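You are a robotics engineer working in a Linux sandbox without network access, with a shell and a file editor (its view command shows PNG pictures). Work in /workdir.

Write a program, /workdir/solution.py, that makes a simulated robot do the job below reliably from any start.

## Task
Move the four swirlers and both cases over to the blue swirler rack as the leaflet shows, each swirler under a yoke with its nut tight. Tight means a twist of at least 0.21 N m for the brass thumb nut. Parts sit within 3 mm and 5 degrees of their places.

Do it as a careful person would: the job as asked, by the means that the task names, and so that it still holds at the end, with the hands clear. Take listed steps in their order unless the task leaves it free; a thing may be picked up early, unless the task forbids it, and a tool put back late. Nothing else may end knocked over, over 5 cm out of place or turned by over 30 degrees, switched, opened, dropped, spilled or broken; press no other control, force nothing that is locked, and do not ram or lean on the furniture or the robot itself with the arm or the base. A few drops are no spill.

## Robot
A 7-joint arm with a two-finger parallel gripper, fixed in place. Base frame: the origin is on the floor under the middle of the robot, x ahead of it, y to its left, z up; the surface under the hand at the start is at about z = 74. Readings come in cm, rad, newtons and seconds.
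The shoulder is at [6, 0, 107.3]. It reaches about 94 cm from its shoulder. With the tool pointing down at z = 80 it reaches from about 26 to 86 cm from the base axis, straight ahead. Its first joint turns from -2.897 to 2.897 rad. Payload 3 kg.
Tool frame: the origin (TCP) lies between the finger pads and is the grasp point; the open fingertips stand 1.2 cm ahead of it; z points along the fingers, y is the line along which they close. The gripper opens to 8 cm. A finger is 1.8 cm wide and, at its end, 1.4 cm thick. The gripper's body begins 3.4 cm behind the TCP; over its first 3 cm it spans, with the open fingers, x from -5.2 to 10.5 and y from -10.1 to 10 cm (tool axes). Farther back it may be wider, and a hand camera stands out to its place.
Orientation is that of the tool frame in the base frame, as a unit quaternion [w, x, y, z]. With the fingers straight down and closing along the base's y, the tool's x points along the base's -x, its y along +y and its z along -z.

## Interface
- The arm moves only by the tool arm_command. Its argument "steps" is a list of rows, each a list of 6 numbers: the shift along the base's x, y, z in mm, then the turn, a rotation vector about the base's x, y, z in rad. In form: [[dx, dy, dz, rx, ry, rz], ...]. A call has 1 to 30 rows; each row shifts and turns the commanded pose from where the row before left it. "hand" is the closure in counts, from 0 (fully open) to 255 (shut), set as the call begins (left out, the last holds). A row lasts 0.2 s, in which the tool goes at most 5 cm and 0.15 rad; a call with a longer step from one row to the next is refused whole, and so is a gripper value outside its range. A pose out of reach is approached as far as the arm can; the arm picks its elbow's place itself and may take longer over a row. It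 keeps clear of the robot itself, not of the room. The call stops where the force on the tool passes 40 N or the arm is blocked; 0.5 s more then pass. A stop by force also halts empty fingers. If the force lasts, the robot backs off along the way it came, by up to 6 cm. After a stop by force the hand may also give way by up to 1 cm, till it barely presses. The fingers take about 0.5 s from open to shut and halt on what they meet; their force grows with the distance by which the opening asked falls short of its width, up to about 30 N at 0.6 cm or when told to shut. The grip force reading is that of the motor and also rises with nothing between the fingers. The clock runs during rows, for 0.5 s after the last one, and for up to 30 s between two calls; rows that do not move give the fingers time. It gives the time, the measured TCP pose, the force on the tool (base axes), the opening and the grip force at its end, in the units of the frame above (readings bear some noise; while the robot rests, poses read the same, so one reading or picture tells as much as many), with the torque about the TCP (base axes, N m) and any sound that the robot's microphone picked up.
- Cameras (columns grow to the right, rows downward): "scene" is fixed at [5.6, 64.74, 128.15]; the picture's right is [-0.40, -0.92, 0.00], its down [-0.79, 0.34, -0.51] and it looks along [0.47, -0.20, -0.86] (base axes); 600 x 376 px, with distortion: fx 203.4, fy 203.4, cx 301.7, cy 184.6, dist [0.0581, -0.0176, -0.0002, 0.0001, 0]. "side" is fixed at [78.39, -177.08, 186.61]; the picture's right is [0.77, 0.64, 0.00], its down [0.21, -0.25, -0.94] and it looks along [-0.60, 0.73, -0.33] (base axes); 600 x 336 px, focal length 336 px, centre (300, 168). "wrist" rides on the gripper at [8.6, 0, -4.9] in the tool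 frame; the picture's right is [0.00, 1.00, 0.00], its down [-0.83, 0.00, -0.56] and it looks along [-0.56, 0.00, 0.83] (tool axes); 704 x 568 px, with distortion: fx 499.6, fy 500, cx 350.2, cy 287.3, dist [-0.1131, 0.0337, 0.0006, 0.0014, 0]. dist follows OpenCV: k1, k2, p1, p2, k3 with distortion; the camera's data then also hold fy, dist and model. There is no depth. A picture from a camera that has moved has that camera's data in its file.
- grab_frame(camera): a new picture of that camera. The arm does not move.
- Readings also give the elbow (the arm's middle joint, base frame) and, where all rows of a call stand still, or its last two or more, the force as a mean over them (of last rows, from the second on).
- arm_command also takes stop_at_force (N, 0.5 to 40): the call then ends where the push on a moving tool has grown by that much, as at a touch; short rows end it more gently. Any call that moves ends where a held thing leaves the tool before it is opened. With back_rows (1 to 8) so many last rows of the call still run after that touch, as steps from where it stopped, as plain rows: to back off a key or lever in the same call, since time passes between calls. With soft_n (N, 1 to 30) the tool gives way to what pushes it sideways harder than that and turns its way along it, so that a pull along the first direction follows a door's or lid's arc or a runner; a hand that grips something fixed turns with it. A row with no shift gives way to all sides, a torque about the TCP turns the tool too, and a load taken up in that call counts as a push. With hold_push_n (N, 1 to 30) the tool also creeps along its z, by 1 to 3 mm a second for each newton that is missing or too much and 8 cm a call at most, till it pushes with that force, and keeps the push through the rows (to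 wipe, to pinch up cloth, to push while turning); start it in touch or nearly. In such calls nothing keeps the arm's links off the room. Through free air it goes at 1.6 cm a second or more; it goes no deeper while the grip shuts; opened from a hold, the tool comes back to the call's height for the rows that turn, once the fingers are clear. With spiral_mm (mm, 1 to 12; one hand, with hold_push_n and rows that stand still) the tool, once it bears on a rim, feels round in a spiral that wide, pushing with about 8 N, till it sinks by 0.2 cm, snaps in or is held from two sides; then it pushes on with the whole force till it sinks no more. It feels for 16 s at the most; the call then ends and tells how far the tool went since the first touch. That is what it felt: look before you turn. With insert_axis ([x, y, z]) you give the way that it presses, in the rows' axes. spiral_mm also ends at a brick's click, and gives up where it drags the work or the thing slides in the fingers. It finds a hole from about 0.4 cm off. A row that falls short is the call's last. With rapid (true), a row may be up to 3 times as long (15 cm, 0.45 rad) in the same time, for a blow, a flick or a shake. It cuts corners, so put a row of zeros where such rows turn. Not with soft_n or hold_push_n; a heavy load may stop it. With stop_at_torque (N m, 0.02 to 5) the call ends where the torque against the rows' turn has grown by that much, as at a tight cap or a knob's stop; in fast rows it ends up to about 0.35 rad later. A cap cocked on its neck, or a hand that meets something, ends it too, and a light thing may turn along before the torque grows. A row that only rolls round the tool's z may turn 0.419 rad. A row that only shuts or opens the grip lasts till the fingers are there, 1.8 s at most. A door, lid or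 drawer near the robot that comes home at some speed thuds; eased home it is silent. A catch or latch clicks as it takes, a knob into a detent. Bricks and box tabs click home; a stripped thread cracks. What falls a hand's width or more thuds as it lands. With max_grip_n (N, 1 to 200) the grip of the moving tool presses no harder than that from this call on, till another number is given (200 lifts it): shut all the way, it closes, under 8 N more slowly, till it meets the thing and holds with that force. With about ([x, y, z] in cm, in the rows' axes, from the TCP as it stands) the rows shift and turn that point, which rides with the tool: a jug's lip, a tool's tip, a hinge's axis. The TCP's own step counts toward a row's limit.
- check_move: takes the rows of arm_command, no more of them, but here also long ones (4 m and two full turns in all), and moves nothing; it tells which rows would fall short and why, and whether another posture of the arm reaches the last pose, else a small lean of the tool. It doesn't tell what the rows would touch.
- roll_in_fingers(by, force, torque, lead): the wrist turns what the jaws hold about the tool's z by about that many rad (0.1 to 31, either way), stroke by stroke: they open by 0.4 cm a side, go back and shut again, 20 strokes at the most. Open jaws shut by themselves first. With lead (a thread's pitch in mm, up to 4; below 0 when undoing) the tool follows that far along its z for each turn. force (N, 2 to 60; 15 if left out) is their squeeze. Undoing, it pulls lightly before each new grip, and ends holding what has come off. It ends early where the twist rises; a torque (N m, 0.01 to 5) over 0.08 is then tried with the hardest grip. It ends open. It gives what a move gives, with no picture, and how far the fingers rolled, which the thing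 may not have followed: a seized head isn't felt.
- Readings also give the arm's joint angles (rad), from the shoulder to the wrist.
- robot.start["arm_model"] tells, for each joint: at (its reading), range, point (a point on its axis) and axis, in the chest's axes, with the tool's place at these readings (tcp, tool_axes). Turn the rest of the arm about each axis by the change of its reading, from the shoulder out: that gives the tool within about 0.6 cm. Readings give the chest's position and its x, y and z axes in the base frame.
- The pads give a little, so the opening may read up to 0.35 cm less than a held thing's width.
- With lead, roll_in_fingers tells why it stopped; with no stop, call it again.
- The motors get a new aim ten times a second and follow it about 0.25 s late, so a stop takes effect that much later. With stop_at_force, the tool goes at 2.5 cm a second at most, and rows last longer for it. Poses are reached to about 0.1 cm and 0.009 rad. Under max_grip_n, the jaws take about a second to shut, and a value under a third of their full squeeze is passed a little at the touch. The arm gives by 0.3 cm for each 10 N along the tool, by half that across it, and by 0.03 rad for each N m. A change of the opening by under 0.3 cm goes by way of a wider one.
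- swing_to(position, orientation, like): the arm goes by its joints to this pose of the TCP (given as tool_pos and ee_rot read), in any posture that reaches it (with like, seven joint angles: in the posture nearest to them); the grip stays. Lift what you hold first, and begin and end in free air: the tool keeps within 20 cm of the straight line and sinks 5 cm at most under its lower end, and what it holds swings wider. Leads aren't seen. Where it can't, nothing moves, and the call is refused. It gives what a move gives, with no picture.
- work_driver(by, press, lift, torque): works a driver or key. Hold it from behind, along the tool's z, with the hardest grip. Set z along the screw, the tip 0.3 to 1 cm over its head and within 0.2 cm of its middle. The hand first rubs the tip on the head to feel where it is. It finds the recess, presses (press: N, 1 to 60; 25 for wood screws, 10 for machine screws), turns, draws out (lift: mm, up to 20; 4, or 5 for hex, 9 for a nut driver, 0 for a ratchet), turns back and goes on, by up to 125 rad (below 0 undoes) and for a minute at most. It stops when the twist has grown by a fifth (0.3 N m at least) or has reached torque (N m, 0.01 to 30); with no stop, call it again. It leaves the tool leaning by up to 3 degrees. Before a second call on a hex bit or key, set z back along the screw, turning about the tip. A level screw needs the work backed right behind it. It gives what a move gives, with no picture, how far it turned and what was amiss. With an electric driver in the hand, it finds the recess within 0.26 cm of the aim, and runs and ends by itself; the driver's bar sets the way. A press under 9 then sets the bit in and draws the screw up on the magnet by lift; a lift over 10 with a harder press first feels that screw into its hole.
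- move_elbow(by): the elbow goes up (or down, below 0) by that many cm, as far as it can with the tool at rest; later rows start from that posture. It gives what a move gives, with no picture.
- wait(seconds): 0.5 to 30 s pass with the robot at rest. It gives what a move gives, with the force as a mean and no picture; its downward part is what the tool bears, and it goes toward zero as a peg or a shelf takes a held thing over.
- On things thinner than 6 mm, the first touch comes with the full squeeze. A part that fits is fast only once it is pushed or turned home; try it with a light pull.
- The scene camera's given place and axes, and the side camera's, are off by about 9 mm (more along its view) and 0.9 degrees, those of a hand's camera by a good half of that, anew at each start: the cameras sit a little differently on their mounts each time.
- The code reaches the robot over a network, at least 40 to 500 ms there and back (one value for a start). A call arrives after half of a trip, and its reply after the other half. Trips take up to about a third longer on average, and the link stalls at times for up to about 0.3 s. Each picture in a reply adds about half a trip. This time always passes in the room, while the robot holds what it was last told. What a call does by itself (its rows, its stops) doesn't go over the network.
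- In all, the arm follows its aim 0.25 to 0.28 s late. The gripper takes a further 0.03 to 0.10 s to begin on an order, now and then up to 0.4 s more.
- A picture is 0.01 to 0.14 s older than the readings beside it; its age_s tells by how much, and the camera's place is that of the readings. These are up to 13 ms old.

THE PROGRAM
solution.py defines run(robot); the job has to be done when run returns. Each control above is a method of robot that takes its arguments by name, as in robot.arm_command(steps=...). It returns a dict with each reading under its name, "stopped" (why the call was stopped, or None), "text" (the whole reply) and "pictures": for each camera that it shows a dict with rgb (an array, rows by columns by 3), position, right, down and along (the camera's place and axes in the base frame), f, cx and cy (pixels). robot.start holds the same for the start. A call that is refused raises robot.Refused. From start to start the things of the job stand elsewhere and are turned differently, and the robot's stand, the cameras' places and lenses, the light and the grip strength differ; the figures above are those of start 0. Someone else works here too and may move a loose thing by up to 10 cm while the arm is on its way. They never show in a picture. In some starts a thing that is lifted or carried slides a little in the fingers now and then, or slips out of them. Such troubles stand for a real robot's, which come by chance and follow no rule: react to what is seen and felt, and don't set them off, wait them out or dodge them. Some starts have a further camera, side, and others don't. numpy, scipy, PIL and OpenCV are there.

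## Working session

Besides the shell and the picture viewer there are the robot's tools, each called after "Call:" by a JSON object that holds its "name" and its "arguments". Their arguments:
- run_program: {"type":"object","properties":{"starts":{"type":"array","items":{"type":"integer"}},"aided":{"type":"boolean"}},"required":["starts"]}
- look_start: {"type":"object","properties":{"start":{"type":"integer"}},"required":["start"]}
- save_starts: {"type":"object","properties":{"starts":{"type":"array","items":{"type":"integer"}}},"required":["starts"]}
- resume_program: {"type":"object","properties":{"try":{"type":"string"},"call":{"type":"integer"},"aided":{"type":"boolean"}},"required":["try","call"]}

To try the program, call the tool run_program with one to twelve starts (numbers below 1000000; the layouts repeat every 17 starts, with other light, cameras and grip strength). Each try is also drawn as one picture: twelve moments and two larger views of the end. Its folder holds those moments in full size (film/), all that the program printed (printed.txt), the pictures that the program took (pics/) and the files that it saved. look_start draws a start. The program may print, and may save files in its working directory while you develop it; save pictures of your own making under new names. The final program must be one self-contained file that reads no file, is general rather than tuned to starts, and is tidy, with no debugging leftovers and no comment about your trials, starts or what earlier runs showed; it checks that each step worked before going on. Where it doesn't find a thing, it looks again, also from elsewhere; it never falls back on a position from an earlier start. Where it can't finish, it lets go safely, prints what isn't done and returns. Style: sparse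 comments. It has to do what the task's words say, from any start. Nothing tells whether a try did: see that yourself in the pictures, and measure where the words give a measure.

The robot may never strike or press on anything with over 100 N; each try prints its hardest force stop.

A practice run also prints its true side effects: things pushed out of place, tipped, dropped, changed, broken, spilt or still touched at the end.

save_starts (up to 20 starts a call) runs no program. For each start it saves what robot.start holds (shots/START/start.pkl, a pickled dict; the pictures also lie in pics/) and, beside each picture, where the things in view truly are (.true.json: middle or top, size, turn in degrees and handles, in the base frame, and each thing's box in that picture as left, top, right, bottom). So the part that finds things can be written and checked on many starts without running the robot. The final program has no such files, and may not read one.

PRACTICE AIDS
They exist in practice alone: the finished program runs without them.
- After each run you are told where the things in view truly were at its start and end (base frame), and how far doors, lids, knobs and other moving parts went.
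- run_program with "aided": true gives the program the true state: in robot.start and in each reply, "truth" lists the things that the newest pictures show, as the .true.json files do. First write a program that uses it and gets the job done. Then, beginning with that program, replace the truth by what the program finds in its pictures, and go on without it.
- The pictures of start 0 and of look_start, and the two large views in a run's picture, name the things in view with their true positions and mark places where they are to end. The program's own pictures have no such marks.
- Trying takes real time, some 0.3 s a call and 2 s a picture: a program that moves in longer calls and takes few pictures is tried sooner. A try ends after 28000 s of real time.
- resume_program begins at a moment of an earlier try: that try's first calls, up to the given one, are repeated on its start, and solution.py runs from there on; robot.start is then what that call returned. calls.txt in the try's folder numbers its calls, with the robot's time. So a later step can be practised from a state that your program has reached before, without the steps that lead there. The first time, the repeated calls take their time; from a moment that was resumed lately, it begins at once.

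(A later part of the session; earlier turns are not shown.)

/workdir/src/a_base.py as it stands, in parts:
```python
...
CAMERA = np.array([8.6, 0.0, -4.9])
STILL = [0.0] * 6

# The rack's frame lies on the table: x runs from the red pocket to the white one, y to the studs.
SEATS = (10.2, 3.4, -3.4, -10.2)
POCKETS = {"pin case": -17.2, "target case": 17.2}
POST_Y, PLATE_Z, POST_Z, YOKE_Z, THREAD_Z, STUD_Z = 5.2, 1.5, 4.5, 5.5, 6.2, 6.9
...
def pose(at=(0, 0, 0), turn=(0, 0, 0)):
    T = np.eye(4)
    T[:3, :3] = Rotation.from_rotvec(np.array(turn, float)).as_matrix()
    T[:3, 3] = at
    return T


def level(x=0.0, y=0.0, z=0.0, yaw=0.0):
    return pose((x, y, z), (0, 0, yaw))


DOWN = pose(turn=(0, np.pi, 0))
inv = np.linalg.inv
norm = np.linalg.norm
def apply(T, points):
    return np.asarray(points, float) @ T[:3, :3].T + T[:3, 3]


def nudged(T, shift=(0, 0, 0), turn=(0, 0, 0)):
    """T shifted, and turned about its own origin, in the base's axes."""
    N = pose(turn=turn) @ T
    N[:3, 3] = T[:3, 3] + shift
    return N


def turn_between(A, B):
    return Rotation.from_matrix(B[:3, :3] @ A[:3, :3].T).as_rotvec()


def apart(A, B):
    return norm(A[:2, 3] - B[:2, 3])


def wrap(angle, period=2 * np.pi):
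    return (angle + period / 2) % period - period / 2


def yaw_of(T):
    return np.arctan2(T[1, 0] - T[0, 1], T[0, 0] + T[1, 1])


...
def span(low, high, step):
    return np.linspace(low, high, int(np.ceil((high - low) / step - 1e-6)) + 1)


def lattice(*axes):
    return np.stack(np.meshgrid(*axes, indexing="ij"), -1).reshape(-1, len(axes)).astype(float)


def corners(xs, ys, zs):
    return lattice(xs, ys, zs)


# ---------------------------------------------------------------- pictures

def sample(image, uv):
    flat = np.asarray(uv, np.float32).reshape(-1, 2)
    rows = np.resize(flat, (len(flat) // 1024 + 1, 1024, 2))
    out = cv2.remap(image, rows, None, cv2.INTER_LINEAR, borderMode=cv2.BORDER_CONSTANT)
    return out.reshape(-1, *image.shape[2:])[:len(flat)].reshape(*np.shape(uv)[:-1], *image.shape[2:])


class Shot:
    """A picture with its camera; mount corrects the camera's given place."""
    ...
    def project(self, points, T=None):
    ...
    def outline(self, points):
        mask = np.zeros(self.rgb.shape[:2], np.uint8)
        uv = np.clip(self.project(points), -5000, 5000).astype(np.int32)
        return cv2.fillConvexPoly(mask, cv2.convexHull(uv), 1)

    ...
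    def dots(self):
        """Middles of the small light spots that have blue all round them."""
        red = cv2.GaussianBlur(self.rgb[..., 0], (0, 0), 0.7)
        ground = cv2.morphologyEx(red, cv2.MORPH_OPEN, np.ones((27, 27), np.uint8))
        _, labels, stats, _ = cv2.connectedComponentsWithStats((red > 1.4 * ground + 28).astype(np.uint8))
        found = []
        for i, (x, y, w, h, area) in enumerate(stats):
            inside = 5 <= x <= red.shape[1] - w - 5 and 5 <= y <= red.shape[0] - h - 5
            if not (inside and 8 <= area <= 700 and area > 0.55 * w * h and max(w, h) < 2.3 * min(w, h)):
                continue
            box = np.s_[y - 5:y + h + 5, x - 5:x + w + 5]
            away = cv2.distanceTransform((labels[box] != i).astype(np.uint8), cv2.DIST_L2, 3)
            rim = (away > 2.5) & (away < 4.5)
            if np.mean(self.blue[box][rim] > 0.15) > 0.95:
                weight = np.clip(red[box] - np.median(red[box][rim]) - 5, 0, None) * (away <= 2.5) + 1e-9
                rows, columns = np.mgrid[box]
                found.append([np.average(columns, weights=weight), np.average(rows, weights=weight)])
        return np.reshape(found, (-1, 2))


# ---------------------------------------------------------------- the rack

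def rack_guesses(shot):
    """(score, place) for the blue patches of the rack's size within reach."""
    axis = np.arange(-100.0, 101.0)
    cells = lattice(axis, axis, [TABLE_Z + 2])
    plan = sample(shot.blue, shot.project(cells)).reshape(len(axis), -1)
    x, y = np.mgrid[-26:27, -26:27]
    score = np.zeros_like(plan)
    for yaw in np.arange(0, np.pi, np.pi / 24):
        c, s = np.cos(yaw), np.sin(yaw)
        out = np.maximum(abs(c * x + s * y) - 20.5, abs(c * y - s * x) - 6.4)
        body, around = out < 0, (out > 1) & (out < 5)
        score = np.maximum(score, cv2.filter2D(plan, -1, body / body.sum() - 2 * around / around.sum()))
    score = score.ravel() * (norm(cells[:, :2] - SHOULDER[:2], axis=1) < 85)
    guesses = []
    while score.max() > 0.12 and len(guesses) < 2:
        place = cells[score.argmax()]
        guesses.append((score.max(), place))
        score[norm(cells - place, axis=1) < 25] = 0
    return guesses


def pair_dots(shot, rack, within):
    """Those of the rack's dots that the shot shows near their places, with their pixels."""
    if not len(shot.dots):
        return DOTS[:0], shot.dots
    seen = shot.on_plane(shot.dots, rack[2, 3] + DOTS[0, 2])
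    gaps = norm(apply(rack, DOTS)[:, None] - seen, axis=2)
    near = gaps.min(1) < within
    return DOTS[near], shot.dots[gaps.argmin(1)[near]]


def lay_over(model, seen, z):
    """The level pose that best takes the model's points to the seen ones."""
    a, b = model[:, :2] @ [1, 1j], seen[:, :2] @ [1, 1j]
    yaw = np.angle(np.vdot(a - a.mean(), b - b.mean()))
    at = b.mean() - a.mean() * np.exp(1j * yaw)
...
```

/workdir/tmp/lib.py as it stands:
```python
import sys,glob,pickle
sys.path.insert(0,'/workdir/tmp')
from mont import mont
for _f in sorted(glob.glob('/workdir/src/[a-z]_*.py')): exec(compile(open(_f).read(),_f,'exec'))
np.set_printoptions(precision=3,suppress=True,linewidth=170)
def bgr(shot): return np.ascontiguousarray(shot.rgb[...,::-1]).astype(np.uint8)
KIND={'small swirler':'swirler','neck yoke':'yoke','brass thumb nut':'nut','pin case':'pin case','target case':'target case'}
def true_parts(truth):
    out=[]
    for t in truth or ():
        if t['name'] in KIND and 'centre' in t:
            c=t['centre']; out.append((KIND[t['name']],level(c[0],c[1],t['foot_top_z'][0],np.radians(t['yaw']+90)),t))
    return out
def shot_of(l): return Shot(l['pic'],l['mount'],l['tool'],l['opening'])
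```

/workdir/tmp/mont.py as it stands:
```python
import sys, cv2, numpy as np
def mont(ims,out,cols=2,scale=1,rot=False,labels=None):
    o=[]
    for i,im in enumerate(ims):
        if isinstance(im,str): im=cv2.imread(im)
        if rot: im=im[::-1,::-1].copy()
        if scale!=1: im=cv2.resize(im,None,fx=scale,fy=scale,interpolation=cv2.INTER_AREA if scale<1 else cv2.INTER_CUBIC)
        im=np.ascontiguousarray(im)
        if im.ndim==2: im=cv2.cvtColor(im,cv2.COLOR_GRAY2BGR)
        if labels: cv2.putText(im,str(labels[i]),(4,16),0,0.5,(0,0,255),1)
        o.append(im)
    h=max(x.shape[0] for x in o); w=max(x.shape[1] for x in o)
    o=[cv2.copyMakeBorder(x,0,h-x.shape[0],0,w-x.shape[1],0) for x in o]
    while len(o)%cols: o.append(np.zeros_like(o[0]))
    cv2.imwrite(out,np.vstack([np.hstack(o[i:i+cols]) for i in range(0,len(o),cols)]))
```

View /workdir/tmp/a.png

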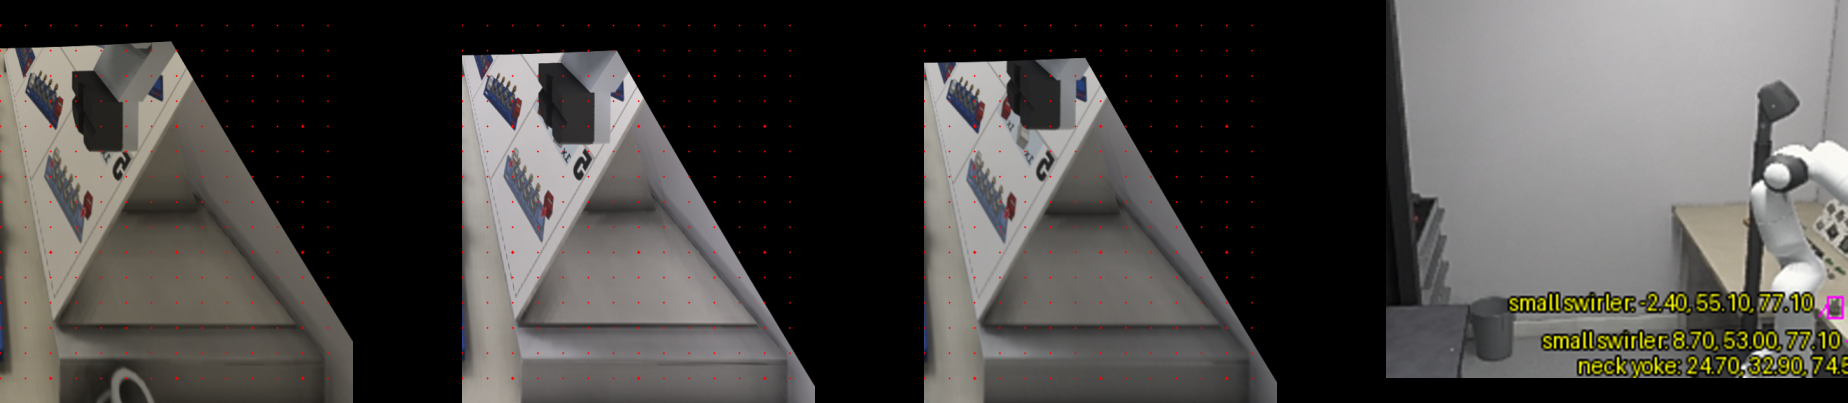

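```bash
cd /workdir && python3 - <<'E'
s=open('src/a_base.py').read()
s=s.replace('''def corners(xs, ys, zs):
    return lattice(xs, ys, zs)


''','')
s=s.replace('''        return np.reshape(found, (-1, 2))
''','''        return np.reshape(found, (-1, 2))

    @cached_property
    def free(self):
        """1 where the fingers don't block the view."""
        mask = np.pad(np.ones(np.subtract(self.rgb.shape[:2], 8), np.uint8), 4)
        for side in (-1, 1):
            finger = (FINGER + [0, self.opening / 2, 0]) * [1, side, 1]
            mask[cv2.dilate(self.outline(apply(self.tool, finger)), np.ones((9, 9), np.uint8)) > 0] = 0
        return mask

    @cached_property
    def slopes(self):
        smooth = cv2.GaussianBlur(self.rgb, (0, 0), 0.9)
        return cv2.Scharr(smooth, -1, 1, 0) / 32, cv2.Scharr(smooth, -1, 0, 1) / 32

    @cached_property
    def faint(self):
        """The least slope that counts as an edge."""
        return 0.8 + 2.2 * np.percentile(norm(self.slopes[0][::3, ::3], axis=2), 40)

    @cached_property
    def edge_gaps(self):
        """For each of eight directions, every pixel's distance from an edge that faces that way."""
        dx, dy = self.slopes
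        edges = cv2.Canny((50 * dx).astype(np.int16), (50 * dy).astype(np.int16),
                          30 * self.faint, 60 * self.faint, L2gradient=True) > 0
        facing = np.arctan2(2 * (dx * dy).sum(2), (dx * dx - dy * dy).sum(2)) / 2
        others = [~edges | (abs(wrap(facing - k * np.pi / 8, np.pi)) > 0.4) for k in range(8)]
        return np.array([cv2.distanceTransform(mask.astype(np.uint8), cv2.DIST_L2, 3) for mask in others])

    def across(self, points, tangents):
        """Pixels of edge points and the directions across the edges there."""
        uv = self.project(points)
        along = self.project(points + 0.01 * tangents) - uv
        return uv, along[:, ::-1] * [1, -1] / (norm(along, axis=1, keepdims=True) + 1e-9)

    def find_edges(self, uv, normals, reach):
        """How far along each normal the likeliest edge lies, and how sure it is."""
        steps = np.arange(-np.ceil(reach) - 0.5, np.ceil(reach) + 0.6, 0.5)
        dx, dy = (sample(slope, uv[:, None] + steps[:, None] * normals[:, None]) for slope in self.slopes)
        nx, ny = normals.T[:, :, None, None]
        slope, askew = norm(dx * nx + dy * ny, axis=2), norm(dx * ny - dy * nx, axis=2)[:, 1:-1]
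        before, here, after = slope[:, :-2], slope[:, 1:-1], slope[:, 2:]
        peak = (here > before) & (here >= after) & (here > self.faint) & (askew < 0.6 * here)
        sure = peak * here / (here + 2 * self.faint)
        offset = steps[1:-1] + 0.25 * (after - before) / np.maximum(2 * here - before - after, 1e-6) * peak
        best = np.arange(len(uv)), (sure * np.exp(-(offset / reach) ** 2)).argmax(1)
        return offset[best], sure[best]

    def colours(self, table):
        """For each kind of part, 1 where the picture has its colour; table is the table's colour."""
        red, green, blue = cv2.split((cv2.GaussianBlur(self.rgb, (0, 0), 1.2) + 1) / np.float32(table))
        grey = (blue > 1.035 * red) & (blue < 1.45 * red) & (green < 1.17 * red) & (green > 0.9 * red)
        masks = {"swirler": grey & (red < 1.1) | (red < 0.55) & (abs(blue - red) < 0.25 * red),
                 "yoke": grey & (red < 0.58),
                 "nut": (blue < 0.68 * green) & (green > 0.6 * red) & (green < red),
                 "pin case": (green < 0.58 * red) & (blue > 0.72 * green) & (blue < 0.7 * red),
                 "target case": grey & (red > 0.6) | (self.rgb.min(2) > 245),
                 "table": (abs(blue / red - 0.98) < 0.06) & (abs(green / red - 1) < 0.04) & (red > 0.55)}
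        return {kind: np.float32(mask) for kind, mask in masks.items()}
''')
s=s.replace('''STILL = [0.0] * 6
''','''FINGER = np.array([[side * x, y, z] for side in (-1, 1) for x, y, z in
                   ((0.9, 0, 1.2), (0.9, 1.4, 1.2), (0.9, 0, -0.7), (0.95, 1.6, -0.7), (1.05, 1, -2.8), (1.05, 2.7, -2.8))])
''')
open('src/a_base.py','w').write(s)
E
cat > src/b_parts.py <<'E'


# ---------------------------------------------------------------- shapes

def block(half_x, half_y, foot, top, x=0.0, y=0.0):
    return x, y, half_x, half_y, 0.0, foot, top


def disc(radius, foot, top, x=0.0, y=0.0):
    return x, y, 0.0, 0.0, radius, foot, top


def beyond(a, b):
    return np.hypot(np.maximum(a, 0), np.maximum(b, 0)) + np.minimum(np.maximum(a, b), 0)


def rim(x, y, half_x, half_y, radius, z, step):
    """Points round a level outline, and their outward normals."""
    if radius:
        normals = np.exp(1j * span(0, 2 * np.pi, min(step / radius, 0.4))[1:])
        points = radius * normals
    else:
        sides = [(1j ** k, out + 1j * t) for k, (out, half) in enumerate([(half_x, half_y), (half_y, half_x)] * 2)
                 for t in span(0.2 - half, half - 0.2, step)]
        normals, points = np.array([(normal, normal * point) for normal, point in sides]).T
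    return (np.c_[x + points.real, y + points.imag, np.full(len(points), z)],
            np.c_[normals.real, normals.imag, np.zeros(len(points))])


class Shape:
    """Upright blocks and discs, less some holes; marks are outlines drawn on it."""

    def __init__(self, solids, holes=(), marks=(), step=0.3):
        self.prisms, self.count = np.array([*solids, *holes], np.float32), len(solids)
        self.marks, self.step = marks, step
        x, y, half_x, half_y, radius, foot, top = np.array(solids).T
        self.low = np.array([(x - half_x - radius).min(), (y - half_y - radius).min(), foot.min()])
        self.high = np.array([(x + half_x + radius).max(), (y + half_y + radius).max(), top.max()])
        self.middle = (self.low + self.high) / 2

    def distance(self, points, within=np.inf):
        """Signed distance from the surface; above within it is only a lower bound."""
        gaps = np.maximum(self.low - points, points - self.high).max(-1)
        near = gaps < within
        px, py, pz = np.float32(points[near].T[..., None])
        x, y, half_x, half_y, radius, foot, top = self.prisms.T
        each = beyond(beyond(abs(px - x) - half_x, abs(py - y) - half_y) - radius, np.maximum(foot - pz, pz - top))
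        gaps[near] = np.maximum(each[:, :self.count].min(1), -each[:, self.count:].min(1, initial=np.inf))
        return gaps

    @cached_property
    def inside(self):
        points = lattice(*(span(low + 0.2, high - 0.2, 2 * self.step) for low, high in zip(self.low, self.high)))
        return points[self.distance(points) < -0.15]

    @cached_property
    def creases(self):
        """Rows of point, tangent and outward direction along the sharp edges and marks."""
        rows = []
        for *plan, foot, top in self.prisms:
            for z in (foot, top):
                points, normals = rim(*plan, z, self.step)
                ways = np.array([a * normals + b * UP for a in (-1, 1) for b in (-1, 1)])
                solid = self.distance(points + 0.02 * ways) < 0
                outward = -(ways * solid[..., None]).sum(0)
                rows += list(np.stack([points, np.cross(UP, normals), outward], 1)[solid.sum(0) % 2 == 1])
            x, y, half_x, half_y, radius = plan
            for a, b, z in () if radius else lattice((-1, 1), (-1, 1), span(foot, top, self.step)[1:-1]):
                rows.append([(x + a * half_x, y + b * half_y, z), UP, (a, b, 0)])
        for *plan, _, top in self.marks:
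            rows += [[point, np.cross(UP, normal), UP] for point, normal in zip(*rim(*plan, top, self.step))]
        return np.array(rows)

    def edges(self, eye):
        """Points and tangents of the edges that can be seen from eye."""
        rows = [self.creases]
        for x, y, _, _, radius, foot, top in self.prisms[:self.count]:
            toward = complex(eye[0] - x, eye[1] - y)
            for side in (-1, 1) if 0 < radius < 0.7 * abs(toward) else ():
                out = np.exp(1j * (np.angle(toward) + side * np.arccos(radius / abs(toward))))
                rows.append([[(x + radius * out.real, y + radius * out.imag, z), UP, (out.real, out.imag, 0)]
                             for z in span(foot + 0.15, top - 0.15, self.step)])
        points, tangents, outward = np.concatenate(rows).transpose(1, 0, 2)
        seen = ~self.hides(points + 0.015 * outward, eye)
        return points[seen], tangents[seen]

    def hides(self, points, eye, depth=0.0):
        rays = (eye - points) / norm(eye - points, axis=1, keepdims=True)
        return (self.distance(points + np.geomspace(0.05, 9, 20)[:, None, None] * rays, 0) < -depth).any(0)


CASE = Shape([block(3.5, 2.2, 0, 3.8)], step=0.35)
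SHAPES = {
    "swirler": Shape([disc(2.4, 0, 2.8), disc(1.3, 1, 6.1)], [disc(0.87, -1, 6.1001)], [disc(2.15, 2.8, 2.8)]),
    "yoke": Shape([disc(1.9, 0, 1), block(POST_Y, 0.62, 0, 1), disc(1, 0, 1, -POST_Y), disc(1, 0, 1, POST_Y)],
                  [disc(1.43, -0.001, 1.001), disc(0.5, -0.001, 1.001, -POST_Y), disc(0.5, -0.001, 1.001, POST_Y)]),
    "nut": Shape([disc(1.37, 0.5, 1.6), disc(0.9, 0, 1)], [disc(0.45, -0.001, 1.601)], step=0.15),
    "pin case": CASE,
    "target case": CASE,
}
RACK = Shape([block(20.5, 6.4, 0, PLATE_Z)] + [block(13.3, 1, 0, 2.7, 0, y) for y in (-POST_Y, POST_Y)]
             + [block(2.68, 3.98, 0, 2.5, x) for x in POCKETS.values()]
             + [prism for x in SEATS for prism in (disc(2.9, 0, 2.5, x), disc(0.8, 0, POST_Z, x, -POST_Y),
                                                   disc(0.8, 0, POST_Z, x, POST_Y), disc(0.4, 0, 6, x, -POST_Y),
                                                   disc(0.4, 0, STUD_Z, x, POST_Y))],
             [block(2.28, 3.58, PLATE_Z, 2.6, x) for x in POCKETS.values()] + [disc(2.5, PLATE_Z, 2.6, x) for x in SEATS])


class Body:
    def __init__(self, shape, T, kind=None):
        self.shape, self.T, self.kind = shape, T, kind

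    @property
    def middle(self):
        return apply(self.T, self.shape.middle)

    def distance(self, points, within=np.inf):
        return self.shape.distance(apply(inv(self.T), points), within)


# ---------------------------------------------------------------- finding parts

ON_TABLE = np.array([1.0, 1.0, 0, 0, 0, 0.2])


def in_view(shot, points, others):
    seen = sample(shot.free, shot.project(points)) > 0
    for body in others:
        into = inv(body.T)
        seen[seen] = ~body.shape.hides(apply(into, points[seen]), apply(into, shot.T[:3, 3]), 0.05)
    return seen


def edges_in(shot, shape, T):
    points, tangents = shape.edges(apply(inv(T), shot.T[:3, 3]))
    return apply(T, points), tangents @ T[:3, :3].T


def pixels_per_cm(shot, T):
    return shot.focal[0] / max(apply(inv(shot.T), T[:3, 3])[2], 5)


def search(shot, shape, poses, shifts, slack=0.3):
    """The one of the poses, shifted by one of the shifts, whose edges lie nearest to the picture's."""
    best = (np.inf, poses[0])
    height, width = shot.free.shape
    for T in poses:
        points, tangents = (rows[::2] for rows in edges_in(shot, shape, T))
        nx, ny = shot.across(points, tangents)[1].T
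        facing = np.round(np.arctan2(ny, nx) * 8 / np.pi).astype(int) % 8
        u, v = np.clip(shot.project(points + shifts[:, None]).round(), 0, (width - 1, height - 1)).astype(int).T
        gaps = shot.edge_gaps[facing[:, None], v, u] / (slack * pixels_per_cm(shot, T))
        costs = np.where(shot.free[v, u], np.minimum(gaps, 1), 0.7).mean(0)
        if costs.min() < best[0]:
            best = costs.min(), nudged(T, shifts[costs.argmin()])
    return best


def fit(shots, shape, T, spread, frame=None, others=(), reach=0.3):
    """T moved onto the pictures' edges; spread tells how freely it may shift and turn in frame."""
    frame = pose(T[:3, 3]) if frame is None else frame
    own, x = inv(frame) @ T, np.zeros(6)
    for share in (1, 0.7, 0.45, 0.3, 0.2):
        rows = []
        for shot in shots:
            points, tangents = edges_in(shot, shape, T)
            seen = in_view(shot, points, others)
            if seen.sum() < 12:
                continue
            uv, normals = shot.across(points[seen], tangents[seen])
            within = max(share * reach * pixels_per_cm(shot, T), 2)
            moved = [shot.project(apply(frame @ pose(d[:3], d[3:]) @ inv(frame), points[seen])) for d in 1e-4 * np.eye(6)]
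            slopes = ((moved - uv) * normals).sum(2).T * 1e4 * spread
            offsets, sure = shot.find_edges(uv, normals, within)
            rows.append(np.c_[slopes, offsets + slopes @ x, sure, np.full(len(uv), within)])
        if not rows:
            break
        rows = np.concatenate(rows)
        slopes, (offsets, sure, within) = rows[:, :6], rows[:, 6:].T
        for _ in range(4):
            weights = 0.5 * sure / (1 + ((offsets - slopes @ x) / (0.4 * within)) ** 2)
            x = np.linalg.solve(slopes.T * weights @ slopes + np.eye(6), slopes.T * weights @ offsets)
        T = frame @ pose(*(x * spread).reshape(2, 3)) @ own
    return T


def likeness(shot, colour, shape, T, others=()):
    """How well the picture shows the shape at T, and the share of it that is in view, both from 0 to 1."""
    points, tangents = edges_in(shot, shape, T)
    seen, inside = in_view(shot, points, others), apply(T, shape.inside)
    inside = inside[in_view(shot, inside, others)]
    if seen.sum() < 12 or not len(inside):
        return 0.0, 0.0, 0.0
    within = max(0.06 * pixels_per_cm(shot, T), 1.3)
    offsets, sure = shot.find_edges(*shot.across(points[seen], tangents[seen]), within)
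    return np.mean((sure > 0) & (abs(offsets) < within)), sample(colour, shot.project(inside)).mean(), seen.mean()
E
sed -i 's/^DOWN = pose(turn=(0, np.pi, 0))/UP = np.array([0.0, 0.0, 1.0])\nDOWN = pose(turn=(0, np.pi, 0))/' src/a_base.py
cat >> tmp/lib.py <<'E'
def draw(shot,items,centre=None,size=None,k=None,out=360,others=(),gain=1):
    if centre is None: centre=apply(items[0][1],items[0][0].middle)
    if k is None: k=out/(size or 1.25*norm(items[0][0].high-items[0][0].low))/pixels_per_cm(shot,pose(centre))
    c=shot.project(centre); M=np.array([[k,0,out/2-k*c[0]],[0,k,out/2-k*c[1]]])
    im=cv2.warpAffine(bgr(shot),M,(out,out),flags=cv2.INTER_CUBIC); im=(255*(im/255.)**gain).astype(np.uint8)
    for shape,T in items:
        P,t=edges_in(shot,shape,T); s=in_view(shot,P,others)
        if s.sum()<1: continue
        uv,n=shot.across(P[s],t[s]); w=max(0.06*pixels_per_cm(shot,T),1.3); o,su=shot.find_edges(uv,n,w)
        for p,ok in zip(uv,(su>0)&(abs(o)<w)): cv2.circle(im,tuple(((p*k+M[:,2])*8).round().astype(int)),8,(0,255,0) if ok else (255,0,255),-1,cv2.LINE_AA,3)
    return im
MOUNT16=pose((-0.038,0.283,-0.744),(0.0041,0.0007,0.0009)); RACK16=level(54.824,9.849,74.01,-1.5699)
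def old_shot(run,n):
    d=pickle.load(open(f'/workdir/runs/{run}_start16/{n}.pkl','rb')); r=d['last']; w,x,y,z=r['ee_rot']
    return Shot(d['pictures']['wrist'],MOUNT16,pose(r['tool_pos'],Rotation.from_quat([x,y,z,w]).as_rotvec()),r['opening']),d.get('truth')
E
python3 - <<'E'
exec(open('/workdir/tmp/lib.py').read())
import time
tr=true_parts([t for l in pickle.load(open('runs/012_start33/log.pkl','rb')) for t in l['truth']])
ims=[]
for n,kinds in [('sw0','swirler'),('sw1','swirler'),('sw2','swirler'),('nut0','nut'),('nut1','nut'),('case0','case'),('case1','case'),('yoke0','yoke'),('yoke1','yoke'),('yoke2','yoke')]:
    s,_=old_shot('006',n)
    k,T,_=min([t for t in tr if kinds in t[0]],key=lambda t:norm(s.project(t[1][:3,3])-s.centre))
    t0=time.time(); F=fit([s],SHAPES[k],T,ON_TABLE); t1=time.time()
    G=fit([s],SHAPES[k],F,np.array([1,1,1,.2,.2,.2]))
    print(n,(F-T)[:3,3],np.degrees(wrap(yaw_of(F)-yaw_of(T))).round(1),np.array(likeness(s,s.colours([173,163,152])[k],SHAPES[k],F)),(G-F)[:3,3],np.degrees(turn_between(F,G)),round(t1-t0,3))
    ims.append(draw(s,[(SHAPES[k],F)],gain=.7))
mont(ims,'tmp/a.png',cols=5)
E
```

```text
sw0 [0.01  0.019 0.   ] 0.0 [0.951 0.873 1.   ] [-0.012 -0.002 -0.101] [0.008 0.155 0.002] 0.028
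sw1 [0.024 0.017 0.   ] -0.0 [0.891 0.996 1.   ] [-0.001 -0.002 -0.011] [-0.144  0.141 -0.008] 0.018
sw2 [0.035 0.048 0.   ] 0.0 [0.874 0.986 1.   ] [ 0.019  0.011 -0.022] [-0.144  0.047  0.001] 0.017
nut0 [0.082 0.018 0.   ] -0.0 [0.944 0.999 1.   ] [ 0.012 -0.008  0.007] [-0.412 -0.792 -0.001] 0.017
nut1 [0.112 0.005 0.   ] -0.0 [0.768 0.995 1.   ] [ 0.181 -0.101 -0.094] [ 0.067 -0.369 -0.008] 0.015
case0 [ 0.054 -0.018  0.   ] -0.0 [0.403 0.932 1.   ] [ 0.304 -0.165 -0.47 ] [-0.931 -2.173  0.56 ] 0.015
case1 [ 0.065 -0.015  0.   ] -0.4 [0.439 0.998 1.   ] [-0.019 -0.06  -0.361] [-1.057 -0.647  0.394] 0.015
yoke0 [0.001 0.053 0.   ] 0.1 [0.869 1.    1.   ] [-0.006  0.006  0.055] [-0.381  0.28   0.004] 0.023
yoke1 [0.042 0.032 0.   ] 0.0 [0.885 0.972 1.   ] [ 0.004 -0.018  0.   ] [ 0.806 -0.692  0.374] 0.02
yoke2 [0.018 0.086 0.   ] 0.1 [0.896 0.935 1.   ] [-0.003 -0.021  0.029] [-0.122  0.083 -0.015] 0.02
```

View /workdir/tmp/a.png

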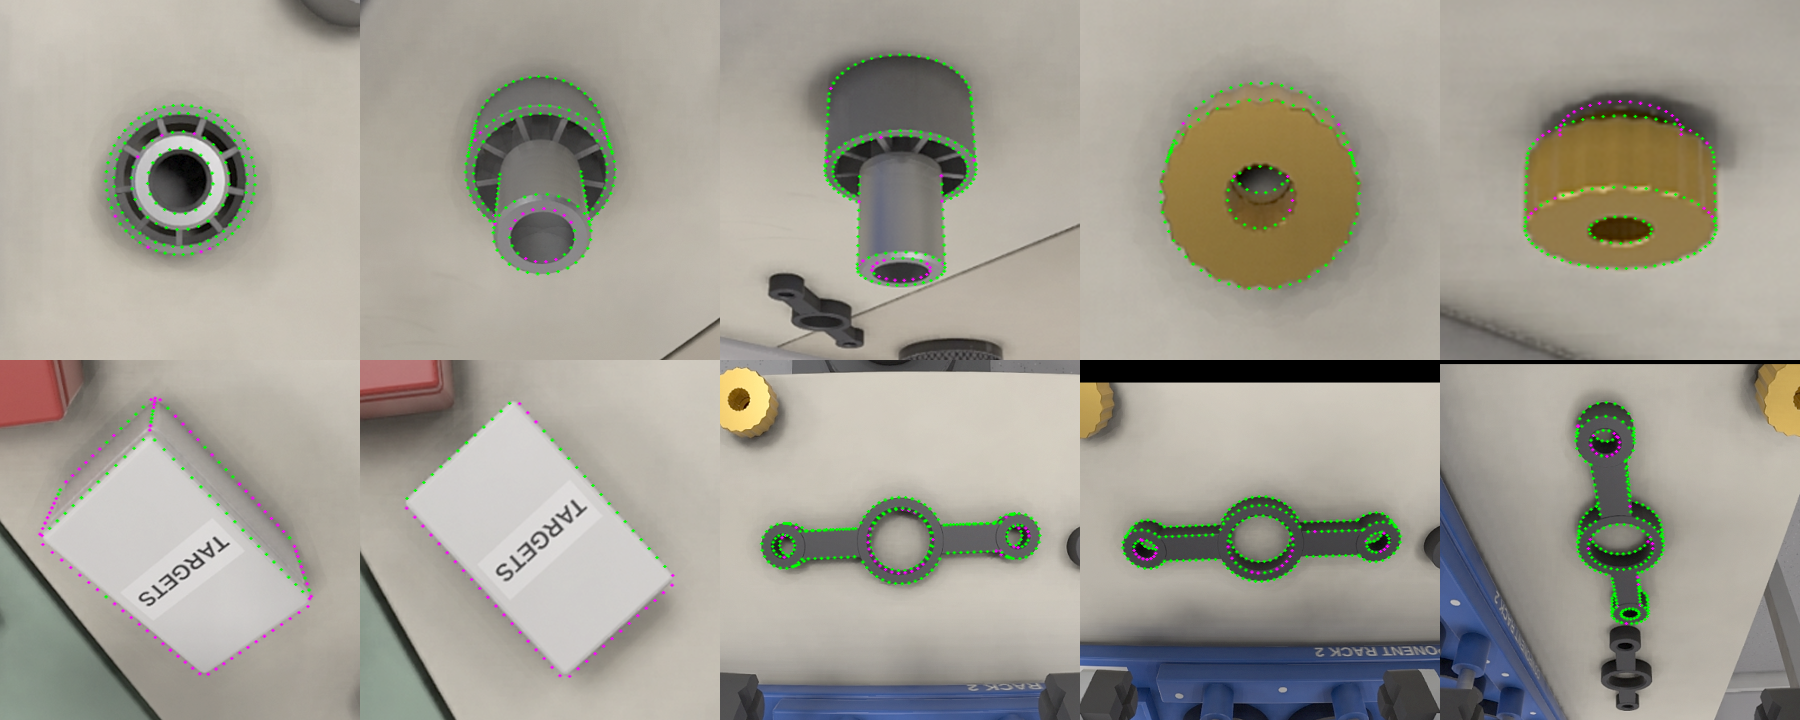

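```bash
cd /workdir && cat > tmp/tune.py <<'E'
exec(open('/workdir/tmp/lib.py').read())
from scipy.optimize import minimize
data={k:[] for k in SHAPES}
for f in sorted(glob.glob('runs/012_*/log.pkl')):
    for l in pickle.load(open(f,'rb')):
        s=shot_of(l)
        for k,T,_ in true_parts(l['truth']):
            P,_=edges_in(s,SHAPES[k],T)
            if pixels_per_cm(s,T)>13 and in_view(s,P,[Body(RACK,l['rack'])]).mean()>.98: data[k].append((pixels_per_cm(s,T),l,T))
ims=[]
M={'pin case':(lambda p:Shape([block(3.5-p[0],2.2-p[0],0,3),block(3.5-p[1],2.2-p[1],p[2],p[3])],step=.35),[.15,.03,2.8,3.72]),
 'swirler':(lambda p:Shape([disc(p[0],p[5],p[1]),disc(1.3,1,p[2]),disc(p[6],1,6.2)],[disc(p[3],-1,6.201)],[disc(p[4],p[1],p[1])]),[2.4,2.8,6.05,.85,2.15,0,1.15]),
 'nut':(lambda p:Shape([disc(p[0],p[1],p[2]),disc(.8,0,1)],[disc(p[3],-.001,p[2]+.001)],step=.15),[1.37,.5,1.6,.45]),
 'yoke':(lambda p:Shape([disc(p[0],0,1),block(POST_Y,p[1],0,1),disc(p[2],0,1,-POST_Y),disc(p[2],0,1,POST_Y)],[disc(p[3],-0.001,1.001),disc(p[4],-0.001,1.001,-POST_Y),disc(p[4],-0.001,1.001,POST_Y)]),[1.9,.62,1,1.43,.5])}
M['target case']=M['pin case']
for k,(mk,p) in M.items():
    D=[(shot_of(l),T) for _,l,T in sorted(data[k],key=lambda d:-d[0])[:14]]
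    p=np.array(p)
    def cost(p):
        sh=mk(p); c=[]
        for s,T in D:
            P,t=edges_in(s,sh,T); o,su=s.find_edges(*s.across(P,t),2.5); c+=list(np.where(su>0,o*o/(o*o+.6),1))
        return np.mean(c)
    for it in range(3):
        D=[(s,fit([s],mk(p),T,ON_TABLE)) for s,T in D]
        for i in range(len(p)):
            p=min([p+np.eye(len(p))[i]*d/(it+1) for d in (-.12,-.06,-.02,0,.02,.06,.12)],key=cost)
    print(k,p,cost(p))
    if 'case' in k: ims+=[draw(s,[],centre=apply(T,(0,0,2)),size=9) for s,T in D[:10:2]]
mont(ims,'tmp/a.png',cols=5)
E
python3 tmp/tune.py
```

```text
pin case [0.09  0.03  2.64  3.773] 0.25079943072219774
swirler [2.41  2.803 6.2   0.833 2.113 0.033 1.07 ] 0.2680298671360068
nut [1.35  0.537 1.607 0.463] 0.25992999134120465
yoke [1.893 0.63  0.997 1.38  0.557] 0.29495858315891904
target case [0.1   0.05  2.67  3.713] 0.33946359808369303
```

View /workdir/tmp/a.png

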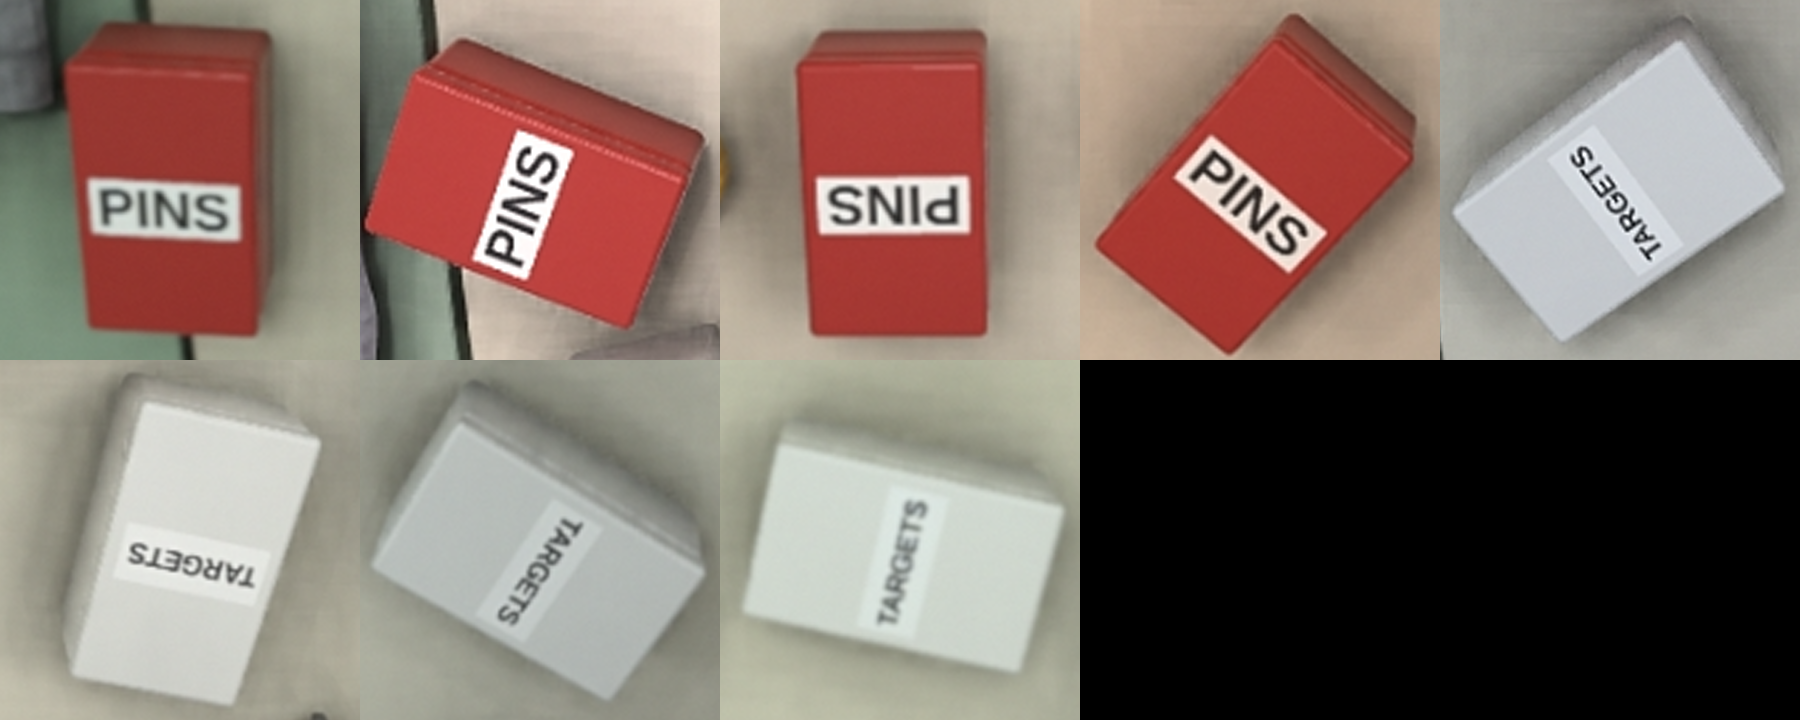

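```bash
cd /workdir && python3 - <<'E'
s=open('src/b_parts.py').read()
a=s.index('CASE = Shape'); b=s.index('RACK = Shape')
s=s[:a]+'''CASE = [block(3.4, 2.1, 0, 3), block(3.46, 2.16, 2.65, 3.75)]
SHAPES = {
    "swirler": Shape([disc(2.4, 0, 2.8), disc(1.28, 1, 6.17)], [disc(0.84, -1, 6.171)], [disc(2.12, 2.8, 2.8)]),
    "yoke": Shape([disc(1.9, 0, 1), block(POST_Y, 0.63, 0, 1), disc(1, 0, 1, -POST_Y), disc(1, 0, 1, POST_Y)],
                  [disc(radius, -0.001, 1.001, x) for radius, x in ((1.42, 0), (0.54, -POST_Y), (0.54, POST_Y))]),
    "nut": Shape([disc(1.355, 0.53, 1.6), disc(0.8, 0, 1)], [disc(0.46, -0.001, 1.601)], step=0.15),
    "pin case": Shape(CASE, marks=[block(0.68, 1.85, 3.8, 3.8)]),
    "target case": Shape(CASE, marks=[block(0.68, 1.85, 3.8, 3.8)]),
}
'''+s[b:]
s+='''

def spots(shot, colour, kind, frame, half, most=6):
    """Points on the plane of frame, within half of its origin, that have a patch of the kind's colour above them."""
    xs, ys = (np.arange(-h, h + 0.1, 0.5) for h in half)
    cells = apply(frame, lattice(xs, ys, [0]))
    plan = sample(colour, shot.project(cells + SHAPES[kind].middle)).reshape(len(xs), -1)
    width = 2 if kind == "nut" else 4
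    score = cv2.GaussianBlur(plan, (0, 0), width) - 0.8 * cv2.GaussianBlur(plan, (0, 0), 2.5 * width)
    score = (score * (score >= cv2.dilate(score, np.ones((5, 5))))).ravel()
    return [cells[i] for i in np.argsort(-score)[:most] if score[i] > 0.12]
'''
open('src/b_parts.py','w').write(s)
E
cat > tmp/t2.py <<'E'
exec(open('/workdir/tmp/lib.py').read())
import time
res=[];miss=[];tt=[]
files=sorted(glob.glob('runs/01[02]_*/log.pkl'))[int(sys.argv[1])::2]
for f in files:
    L=pickle.load(open(f,'rb')); rack=L[0]['rack']
    table=np.median([c for l in L for s in [shot_of(l)] for c in sample(s.rgb,s.project(apply(rack,lattice(span(-25,25,2),span(-18,-8,2),[0])))) if c.sum()>0],0)
    for i,l in enumerate(L):
        if l['tag']=='cal': continue
        s=shot_of(l); t0=time.time(); C=s.colours(table); tr=true_parts(l['truth']); got=set()
        keep=s.free*(1-s.outline(apply(rack,[(u,v,z) for u in (-21,0,21) for v,z in ((10.3,0),(10.3,4),(24.7,30.5))])))
        for k,sh in SHAPES.items():
            for p in spots(s,C[k]*keep,k,rack@level(0,3),(50,27)):
                c,T=search(s,sh,[level(*p,a) for a in (np.arange(0,np.pi,np.pi/30) if k=='yoke' or 'case' in k else [0])],lattice(span(-1.5,1.5,.25),span(-1.5,1.5,.25),[0]))
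                T=fit([s],sh,T,ON_TABLE); q=likeness(s,C[k],sh,T,[Body(RACK,rack)])
                e=min([(apart(T,t[1]),abs(wrap(yaw_of(T)-yaw_of(t[1]),np.pi))*(k=='yoke' or 'case' in k),j) for j,t in enumerate(tr) if t[0]==k]+[(99,0,-1)])
                res.append((k,c,*q,e[0],e[1],f,i,T))
                if e[0]<.4 and e[1]<.06: got.add(e[2])
        tt.append(time.time()-t0)
        for j,(k,T,_) in enumerate(tr):
            if j not in got:
                q=likeness(s,C[k],SHAPES[k],T,[Body(RACK,rack)])
                if q[2]>.8 and pixels_per_cm(s,T)>9: miss.append((k,f,i,T))
pickle.dump((res,miss),open(f'tmp/t2_{sys.argv[1]}.pkl','wb')); print(np.mean(tt))
E
cat > tmp/t2r.py <<'E'
exec(open('/workdir/tmp/lib.py').read())
res,miss=[sum(x,[]) for x in zip(*[pickle.load(open(f'tmp/t2_{i}.pkl','rb')) for i in (0,1)])]
show=[]
for k in SHAPES:
    good=[r for r in res if r[0]==k and r[5]<.4 and r[6]<.06 and r[4]>.7]; bad=[r for r in res if r[0]==k and (r[5]>.7 or r[6]>.1) and r[4]>.7]
    g=np.array([r[1:7] for r in good]); bad.sort(key=lambda r:-r[2]*r[3])
    print(k,len(good),'missed',sum(m[0]==k for m in miss),'cost',np.percentile(g[:,0],(50,100)),'edge',np.percentile(g[:,1],(0,5,50)),'col',np.percentile(g[:,2],(0,5,50)),'err',np.percentile(g[:,4],(50,95)))
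    print('   false',[tuple(float(round(float(x),2)) for x in r[1:4]) for r in bad[:5]])
    show+=[('F',k,*r[7:]) for r in bad[:2]]+[('M',*m) for m in miss if m[0]==k][:3]
mont([draw(shot_of(pickle.load(open(f,'rb'))[i]),[(SHAPES[k],T)],out=240,size=16) for _,k,f,i,T in show],'tmp/a.png',cols=7,labels=[s[0]+' '+s[1]+s[2][5:17] for s in show])
E
export OMP_NUM_THREADS=1 OPENBLAS_NUM_THREADS=1; python3 tmp/t2.py 0 & python3 tmp/t2.py 1; wait; python3 tmp/t2r.py
```

```text
0.8888623482651181
0.9225450224346585
swirler 109 missed 65 cost [0.243 0.671] edge [0.505 0.754 0.868] col [0.751 0.789 0.927] err [0.07  0.128]
   false [(0.47, 0.5, 0.98), (0.43, 0.45, 1.0), (0.43, 0.45, 0.97), (0.41, 0.45, 0.92), (0.47, 0.44, 0.92)]
yoke 75 missed 137 cost [0.426 0.741] edge [0.425 0.655 0.808] col [0.422 0.687 0.868] err [0.094 0.219]
   false [(0.58, 0.41, 0.98), (0.59, 0.42, 0.93), (0.62, 0.44, 0.87), (0.62, 0.4, 0.95), (0.52, 0.55, 0.69)]
nut 224 missed 2 cost [0.252 0.607] edge [0.398 0.662 0.903] col [0.157 0.889 0.998] err [0.089 0.197]
   false [(0.53, 0.61, 0.84)]
pin case 37 missed 2 cost [0.258 0.388] edge [0.713 0.737 0.899] col [0.724 0.741 0.772] err [0.073 0.142]
   false [(0.56, 0.57, 0.76), (0.6, 0.53, 0.54), (0.68, 0.3, 0.67)]
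target case 39 missed 1 cost [0.312 0.51 ] edge [0.528 0.601 0.764] col [0.779 0.815 0.984] err [0.078 0.159]
   false [(0.48, 0.5, 1.0), (0.58, 0.47, 0.99), (0.62, 0.47, 1.0), (0.61, 0.46, 0.98), (0.6, 0.47, 0.93)]
```

View /workdir/tmp/a.png

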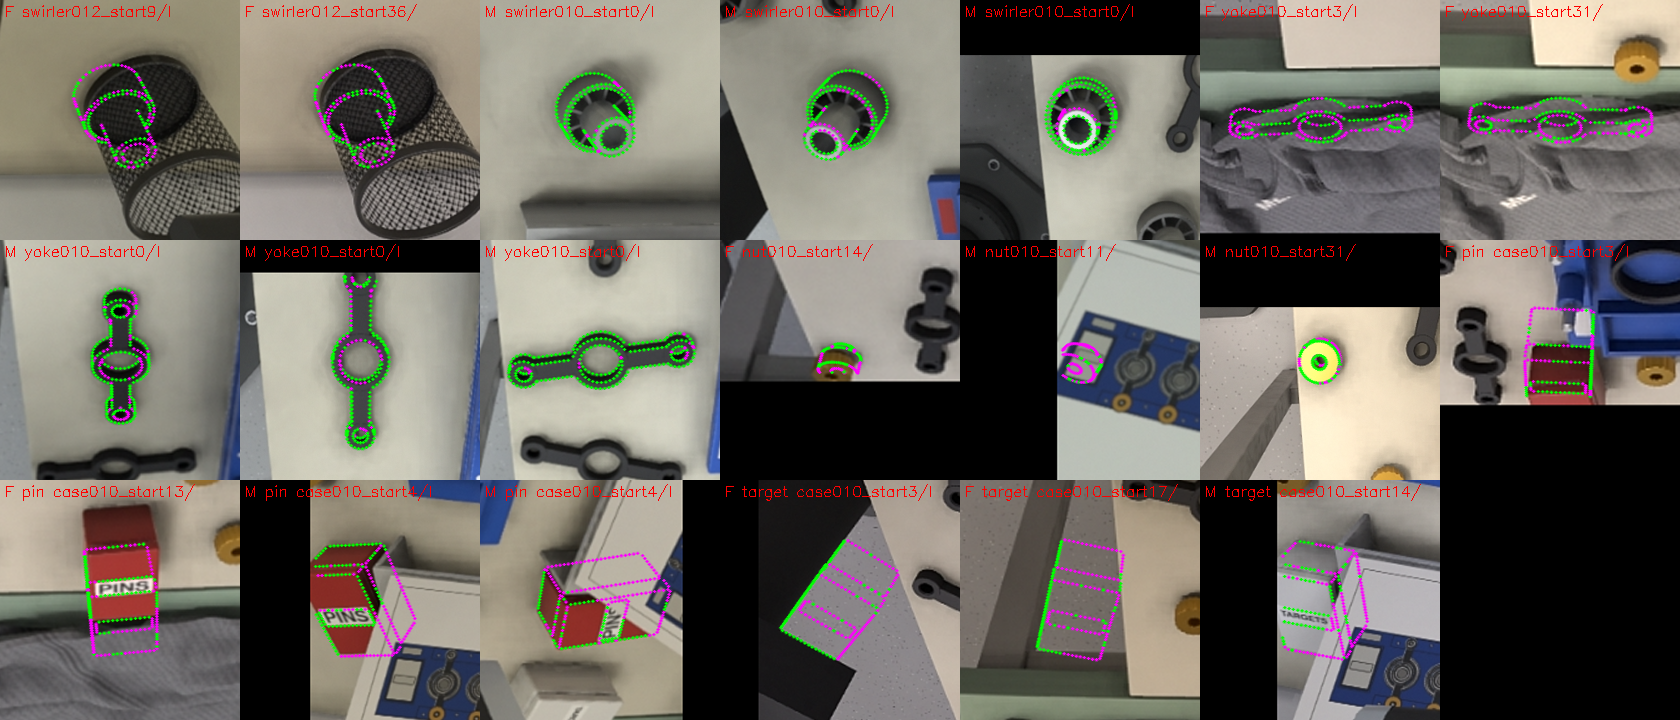

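```bash
cd /workdir && python3 - <<'E'
s=open('src/b_parts.py').read()
a=s.index('def spots')
s=s[:a]+'''def spots(shot, colour, shape, frame, half):
    """(score, point) on the plane of frame, within half of its origin, for colour patches of the shape's size."""
    xs, ys = (np.arange(-h, h + 0.1, 0.5) for h in half)
    cells = apply(frame, lattice(xs, ys, [0]))
    plan = sample(colour, shot.project(cells + shape.middle)).reshape(len(xs), -1)
    score = np.max([cv2.filter2D(plan, -1, stencil) for stencil in shape.stencils], axis=0).ravel()
    found = []
    while score.max() > 0.25 and len(found) < 8:
        found.append((score.max(), cells[score.argmax()]))
        score[norm(cells - found[-1][1], axis=1) < 4] = 0
    return found
'''
s=s.replace('''    @cached_property
    def creases(self):''','''    @cached_property
    def stencils(self):
        """Filters that answer to the shape's plan, turned in steps, on a half-centimetre grid."""
        axis = np.arange(-9, 9.1, 0.5)
        cells = lattice(axis, axis, [0.4 * self.high[2]]).reshape(len(axis), -1, 3)
        plans = [self.distance(apply(level(yaw=yaw), cells)) for yaw in np.arange(0, np.pi, np.pi / 18)]
        masks = [(plan < 0.1, (plan > 0.7) & (plan < 2.2)) for plan in plans]
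        return [body / body.sum() - around / around.sum() for body, around in masks]

    @cached_property
    def creases(self):''')
open('src/b_parts.py','w').write(s)
s=open('src/a_base.py').read()
s=s.replace('(blue < 0.68 * green) & (green > 0.6 * red) & (green < red)','(blue < 0.76 * green) & (green > 0.6 * red) & (green < 1.15 * red)')
open('src/a_base.py','w').write(s)
s=open('tmp/t2.py').read()
s=s.replace("for p in spots(s,C[k]*keep,k,","for sc,p in spots(s,C[k]*keep,sh,").replace("res.append((k,c,","res.append((k,sc,").replace("lattice(span(-1.5,1.5,.25),span(-1.5,1.5,.25),[0])","lattice(*[span(-R,R,.25)]*2,[0])").replace("        for k,sh in SHAPES.items():\n","        for k,sh in SHAPES.items():\n            R=1 if sh.high[2]<2 else 2\n")
s=s.replace("if q[2]>.8 and","if q[2]>.8 and sample(keep,s.project(apply(T,SHAPES[k].inside))).mean()>.8 and")
open('tmp/t2.py','w').write(s)
s=open('tmp/t2r.py').read()
s=s.replace("'cost',np.percentile(g[:,0],(50,100))","'seed',np.percentile(g[:,0],(0,5,50))").replace("bad[:2]","bad[:1]")
open('tmp/t2r.py','w').write(s)
E
export OMP_NUM_THREADS=1 OPENBLAS_NUM_THREADS=1; python3 tmp/t2.py 0 & python3 tmp/t2.py 1; wait; python3 tmp/t2r.py
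```

```text
1.362921463118659
1.36660588449902
swirler 183 missed 3 seed [0.265 0.597 0.805] edge [0.555 0.77  0.865] col [0.71  0.789 0.909] err [0.076 0.132]
   false [(0.7, 0.51, 1.0), (0.65, 0.46, 0.94), (0.74, 0.46, 0.92), (0.26, 0.42, 1.0), (0.73, 0.45, 0.92)]
yoke 230 missed 0 seed [0.463 0.565 0.744] edge [0.584 0.732 0.856] col [0.408 0.712 0.927] err [0.081 0.175]
   false [(0.53, 0.43, 0.93), (0.59, 0.42, 0.88), (0.43, 0.42, 0.83), (0.58, 0.42, 0.83), (0.67, 0.42, 0.82)]
nut 224 missed 0 seed [0.357 0.88  0.937] edge [0.398 0.66  0.902] col [0.231 0.971 1.   ] err [0.089 0.203]
   false [(0.9, 0.61, 0.86), (0.39, 0.55, 0.5), (0.37, 0.44, 0.43)]
pin case 44 missed 0 seed [0.513 0.613 0.774] edge [0.505 0.713 0.887] col [0.374 0.726 0.774] err [0.077 0.15 ]
   false [(0.42, 0.56, 0.83), (0.89, 0.57, 0.76), (0.59, 0.55, 0.78), (0.55, 0.5, 0.8), (0.4, 0.64, 0.6)]
target case 40 missed 0 seed [0.389 0.688 0.959] edge [0.523 0.601 0.764] col [0.779 0.814 0.983] err [0.076 0.159]
   false [(0.55, 0.48, 1.0), (0.54, 0.47, 1.0), (0.44, 0.46, 1.0), (0.52, 0.45, 1.0), (0.59, 0.45, 1.0)]
```

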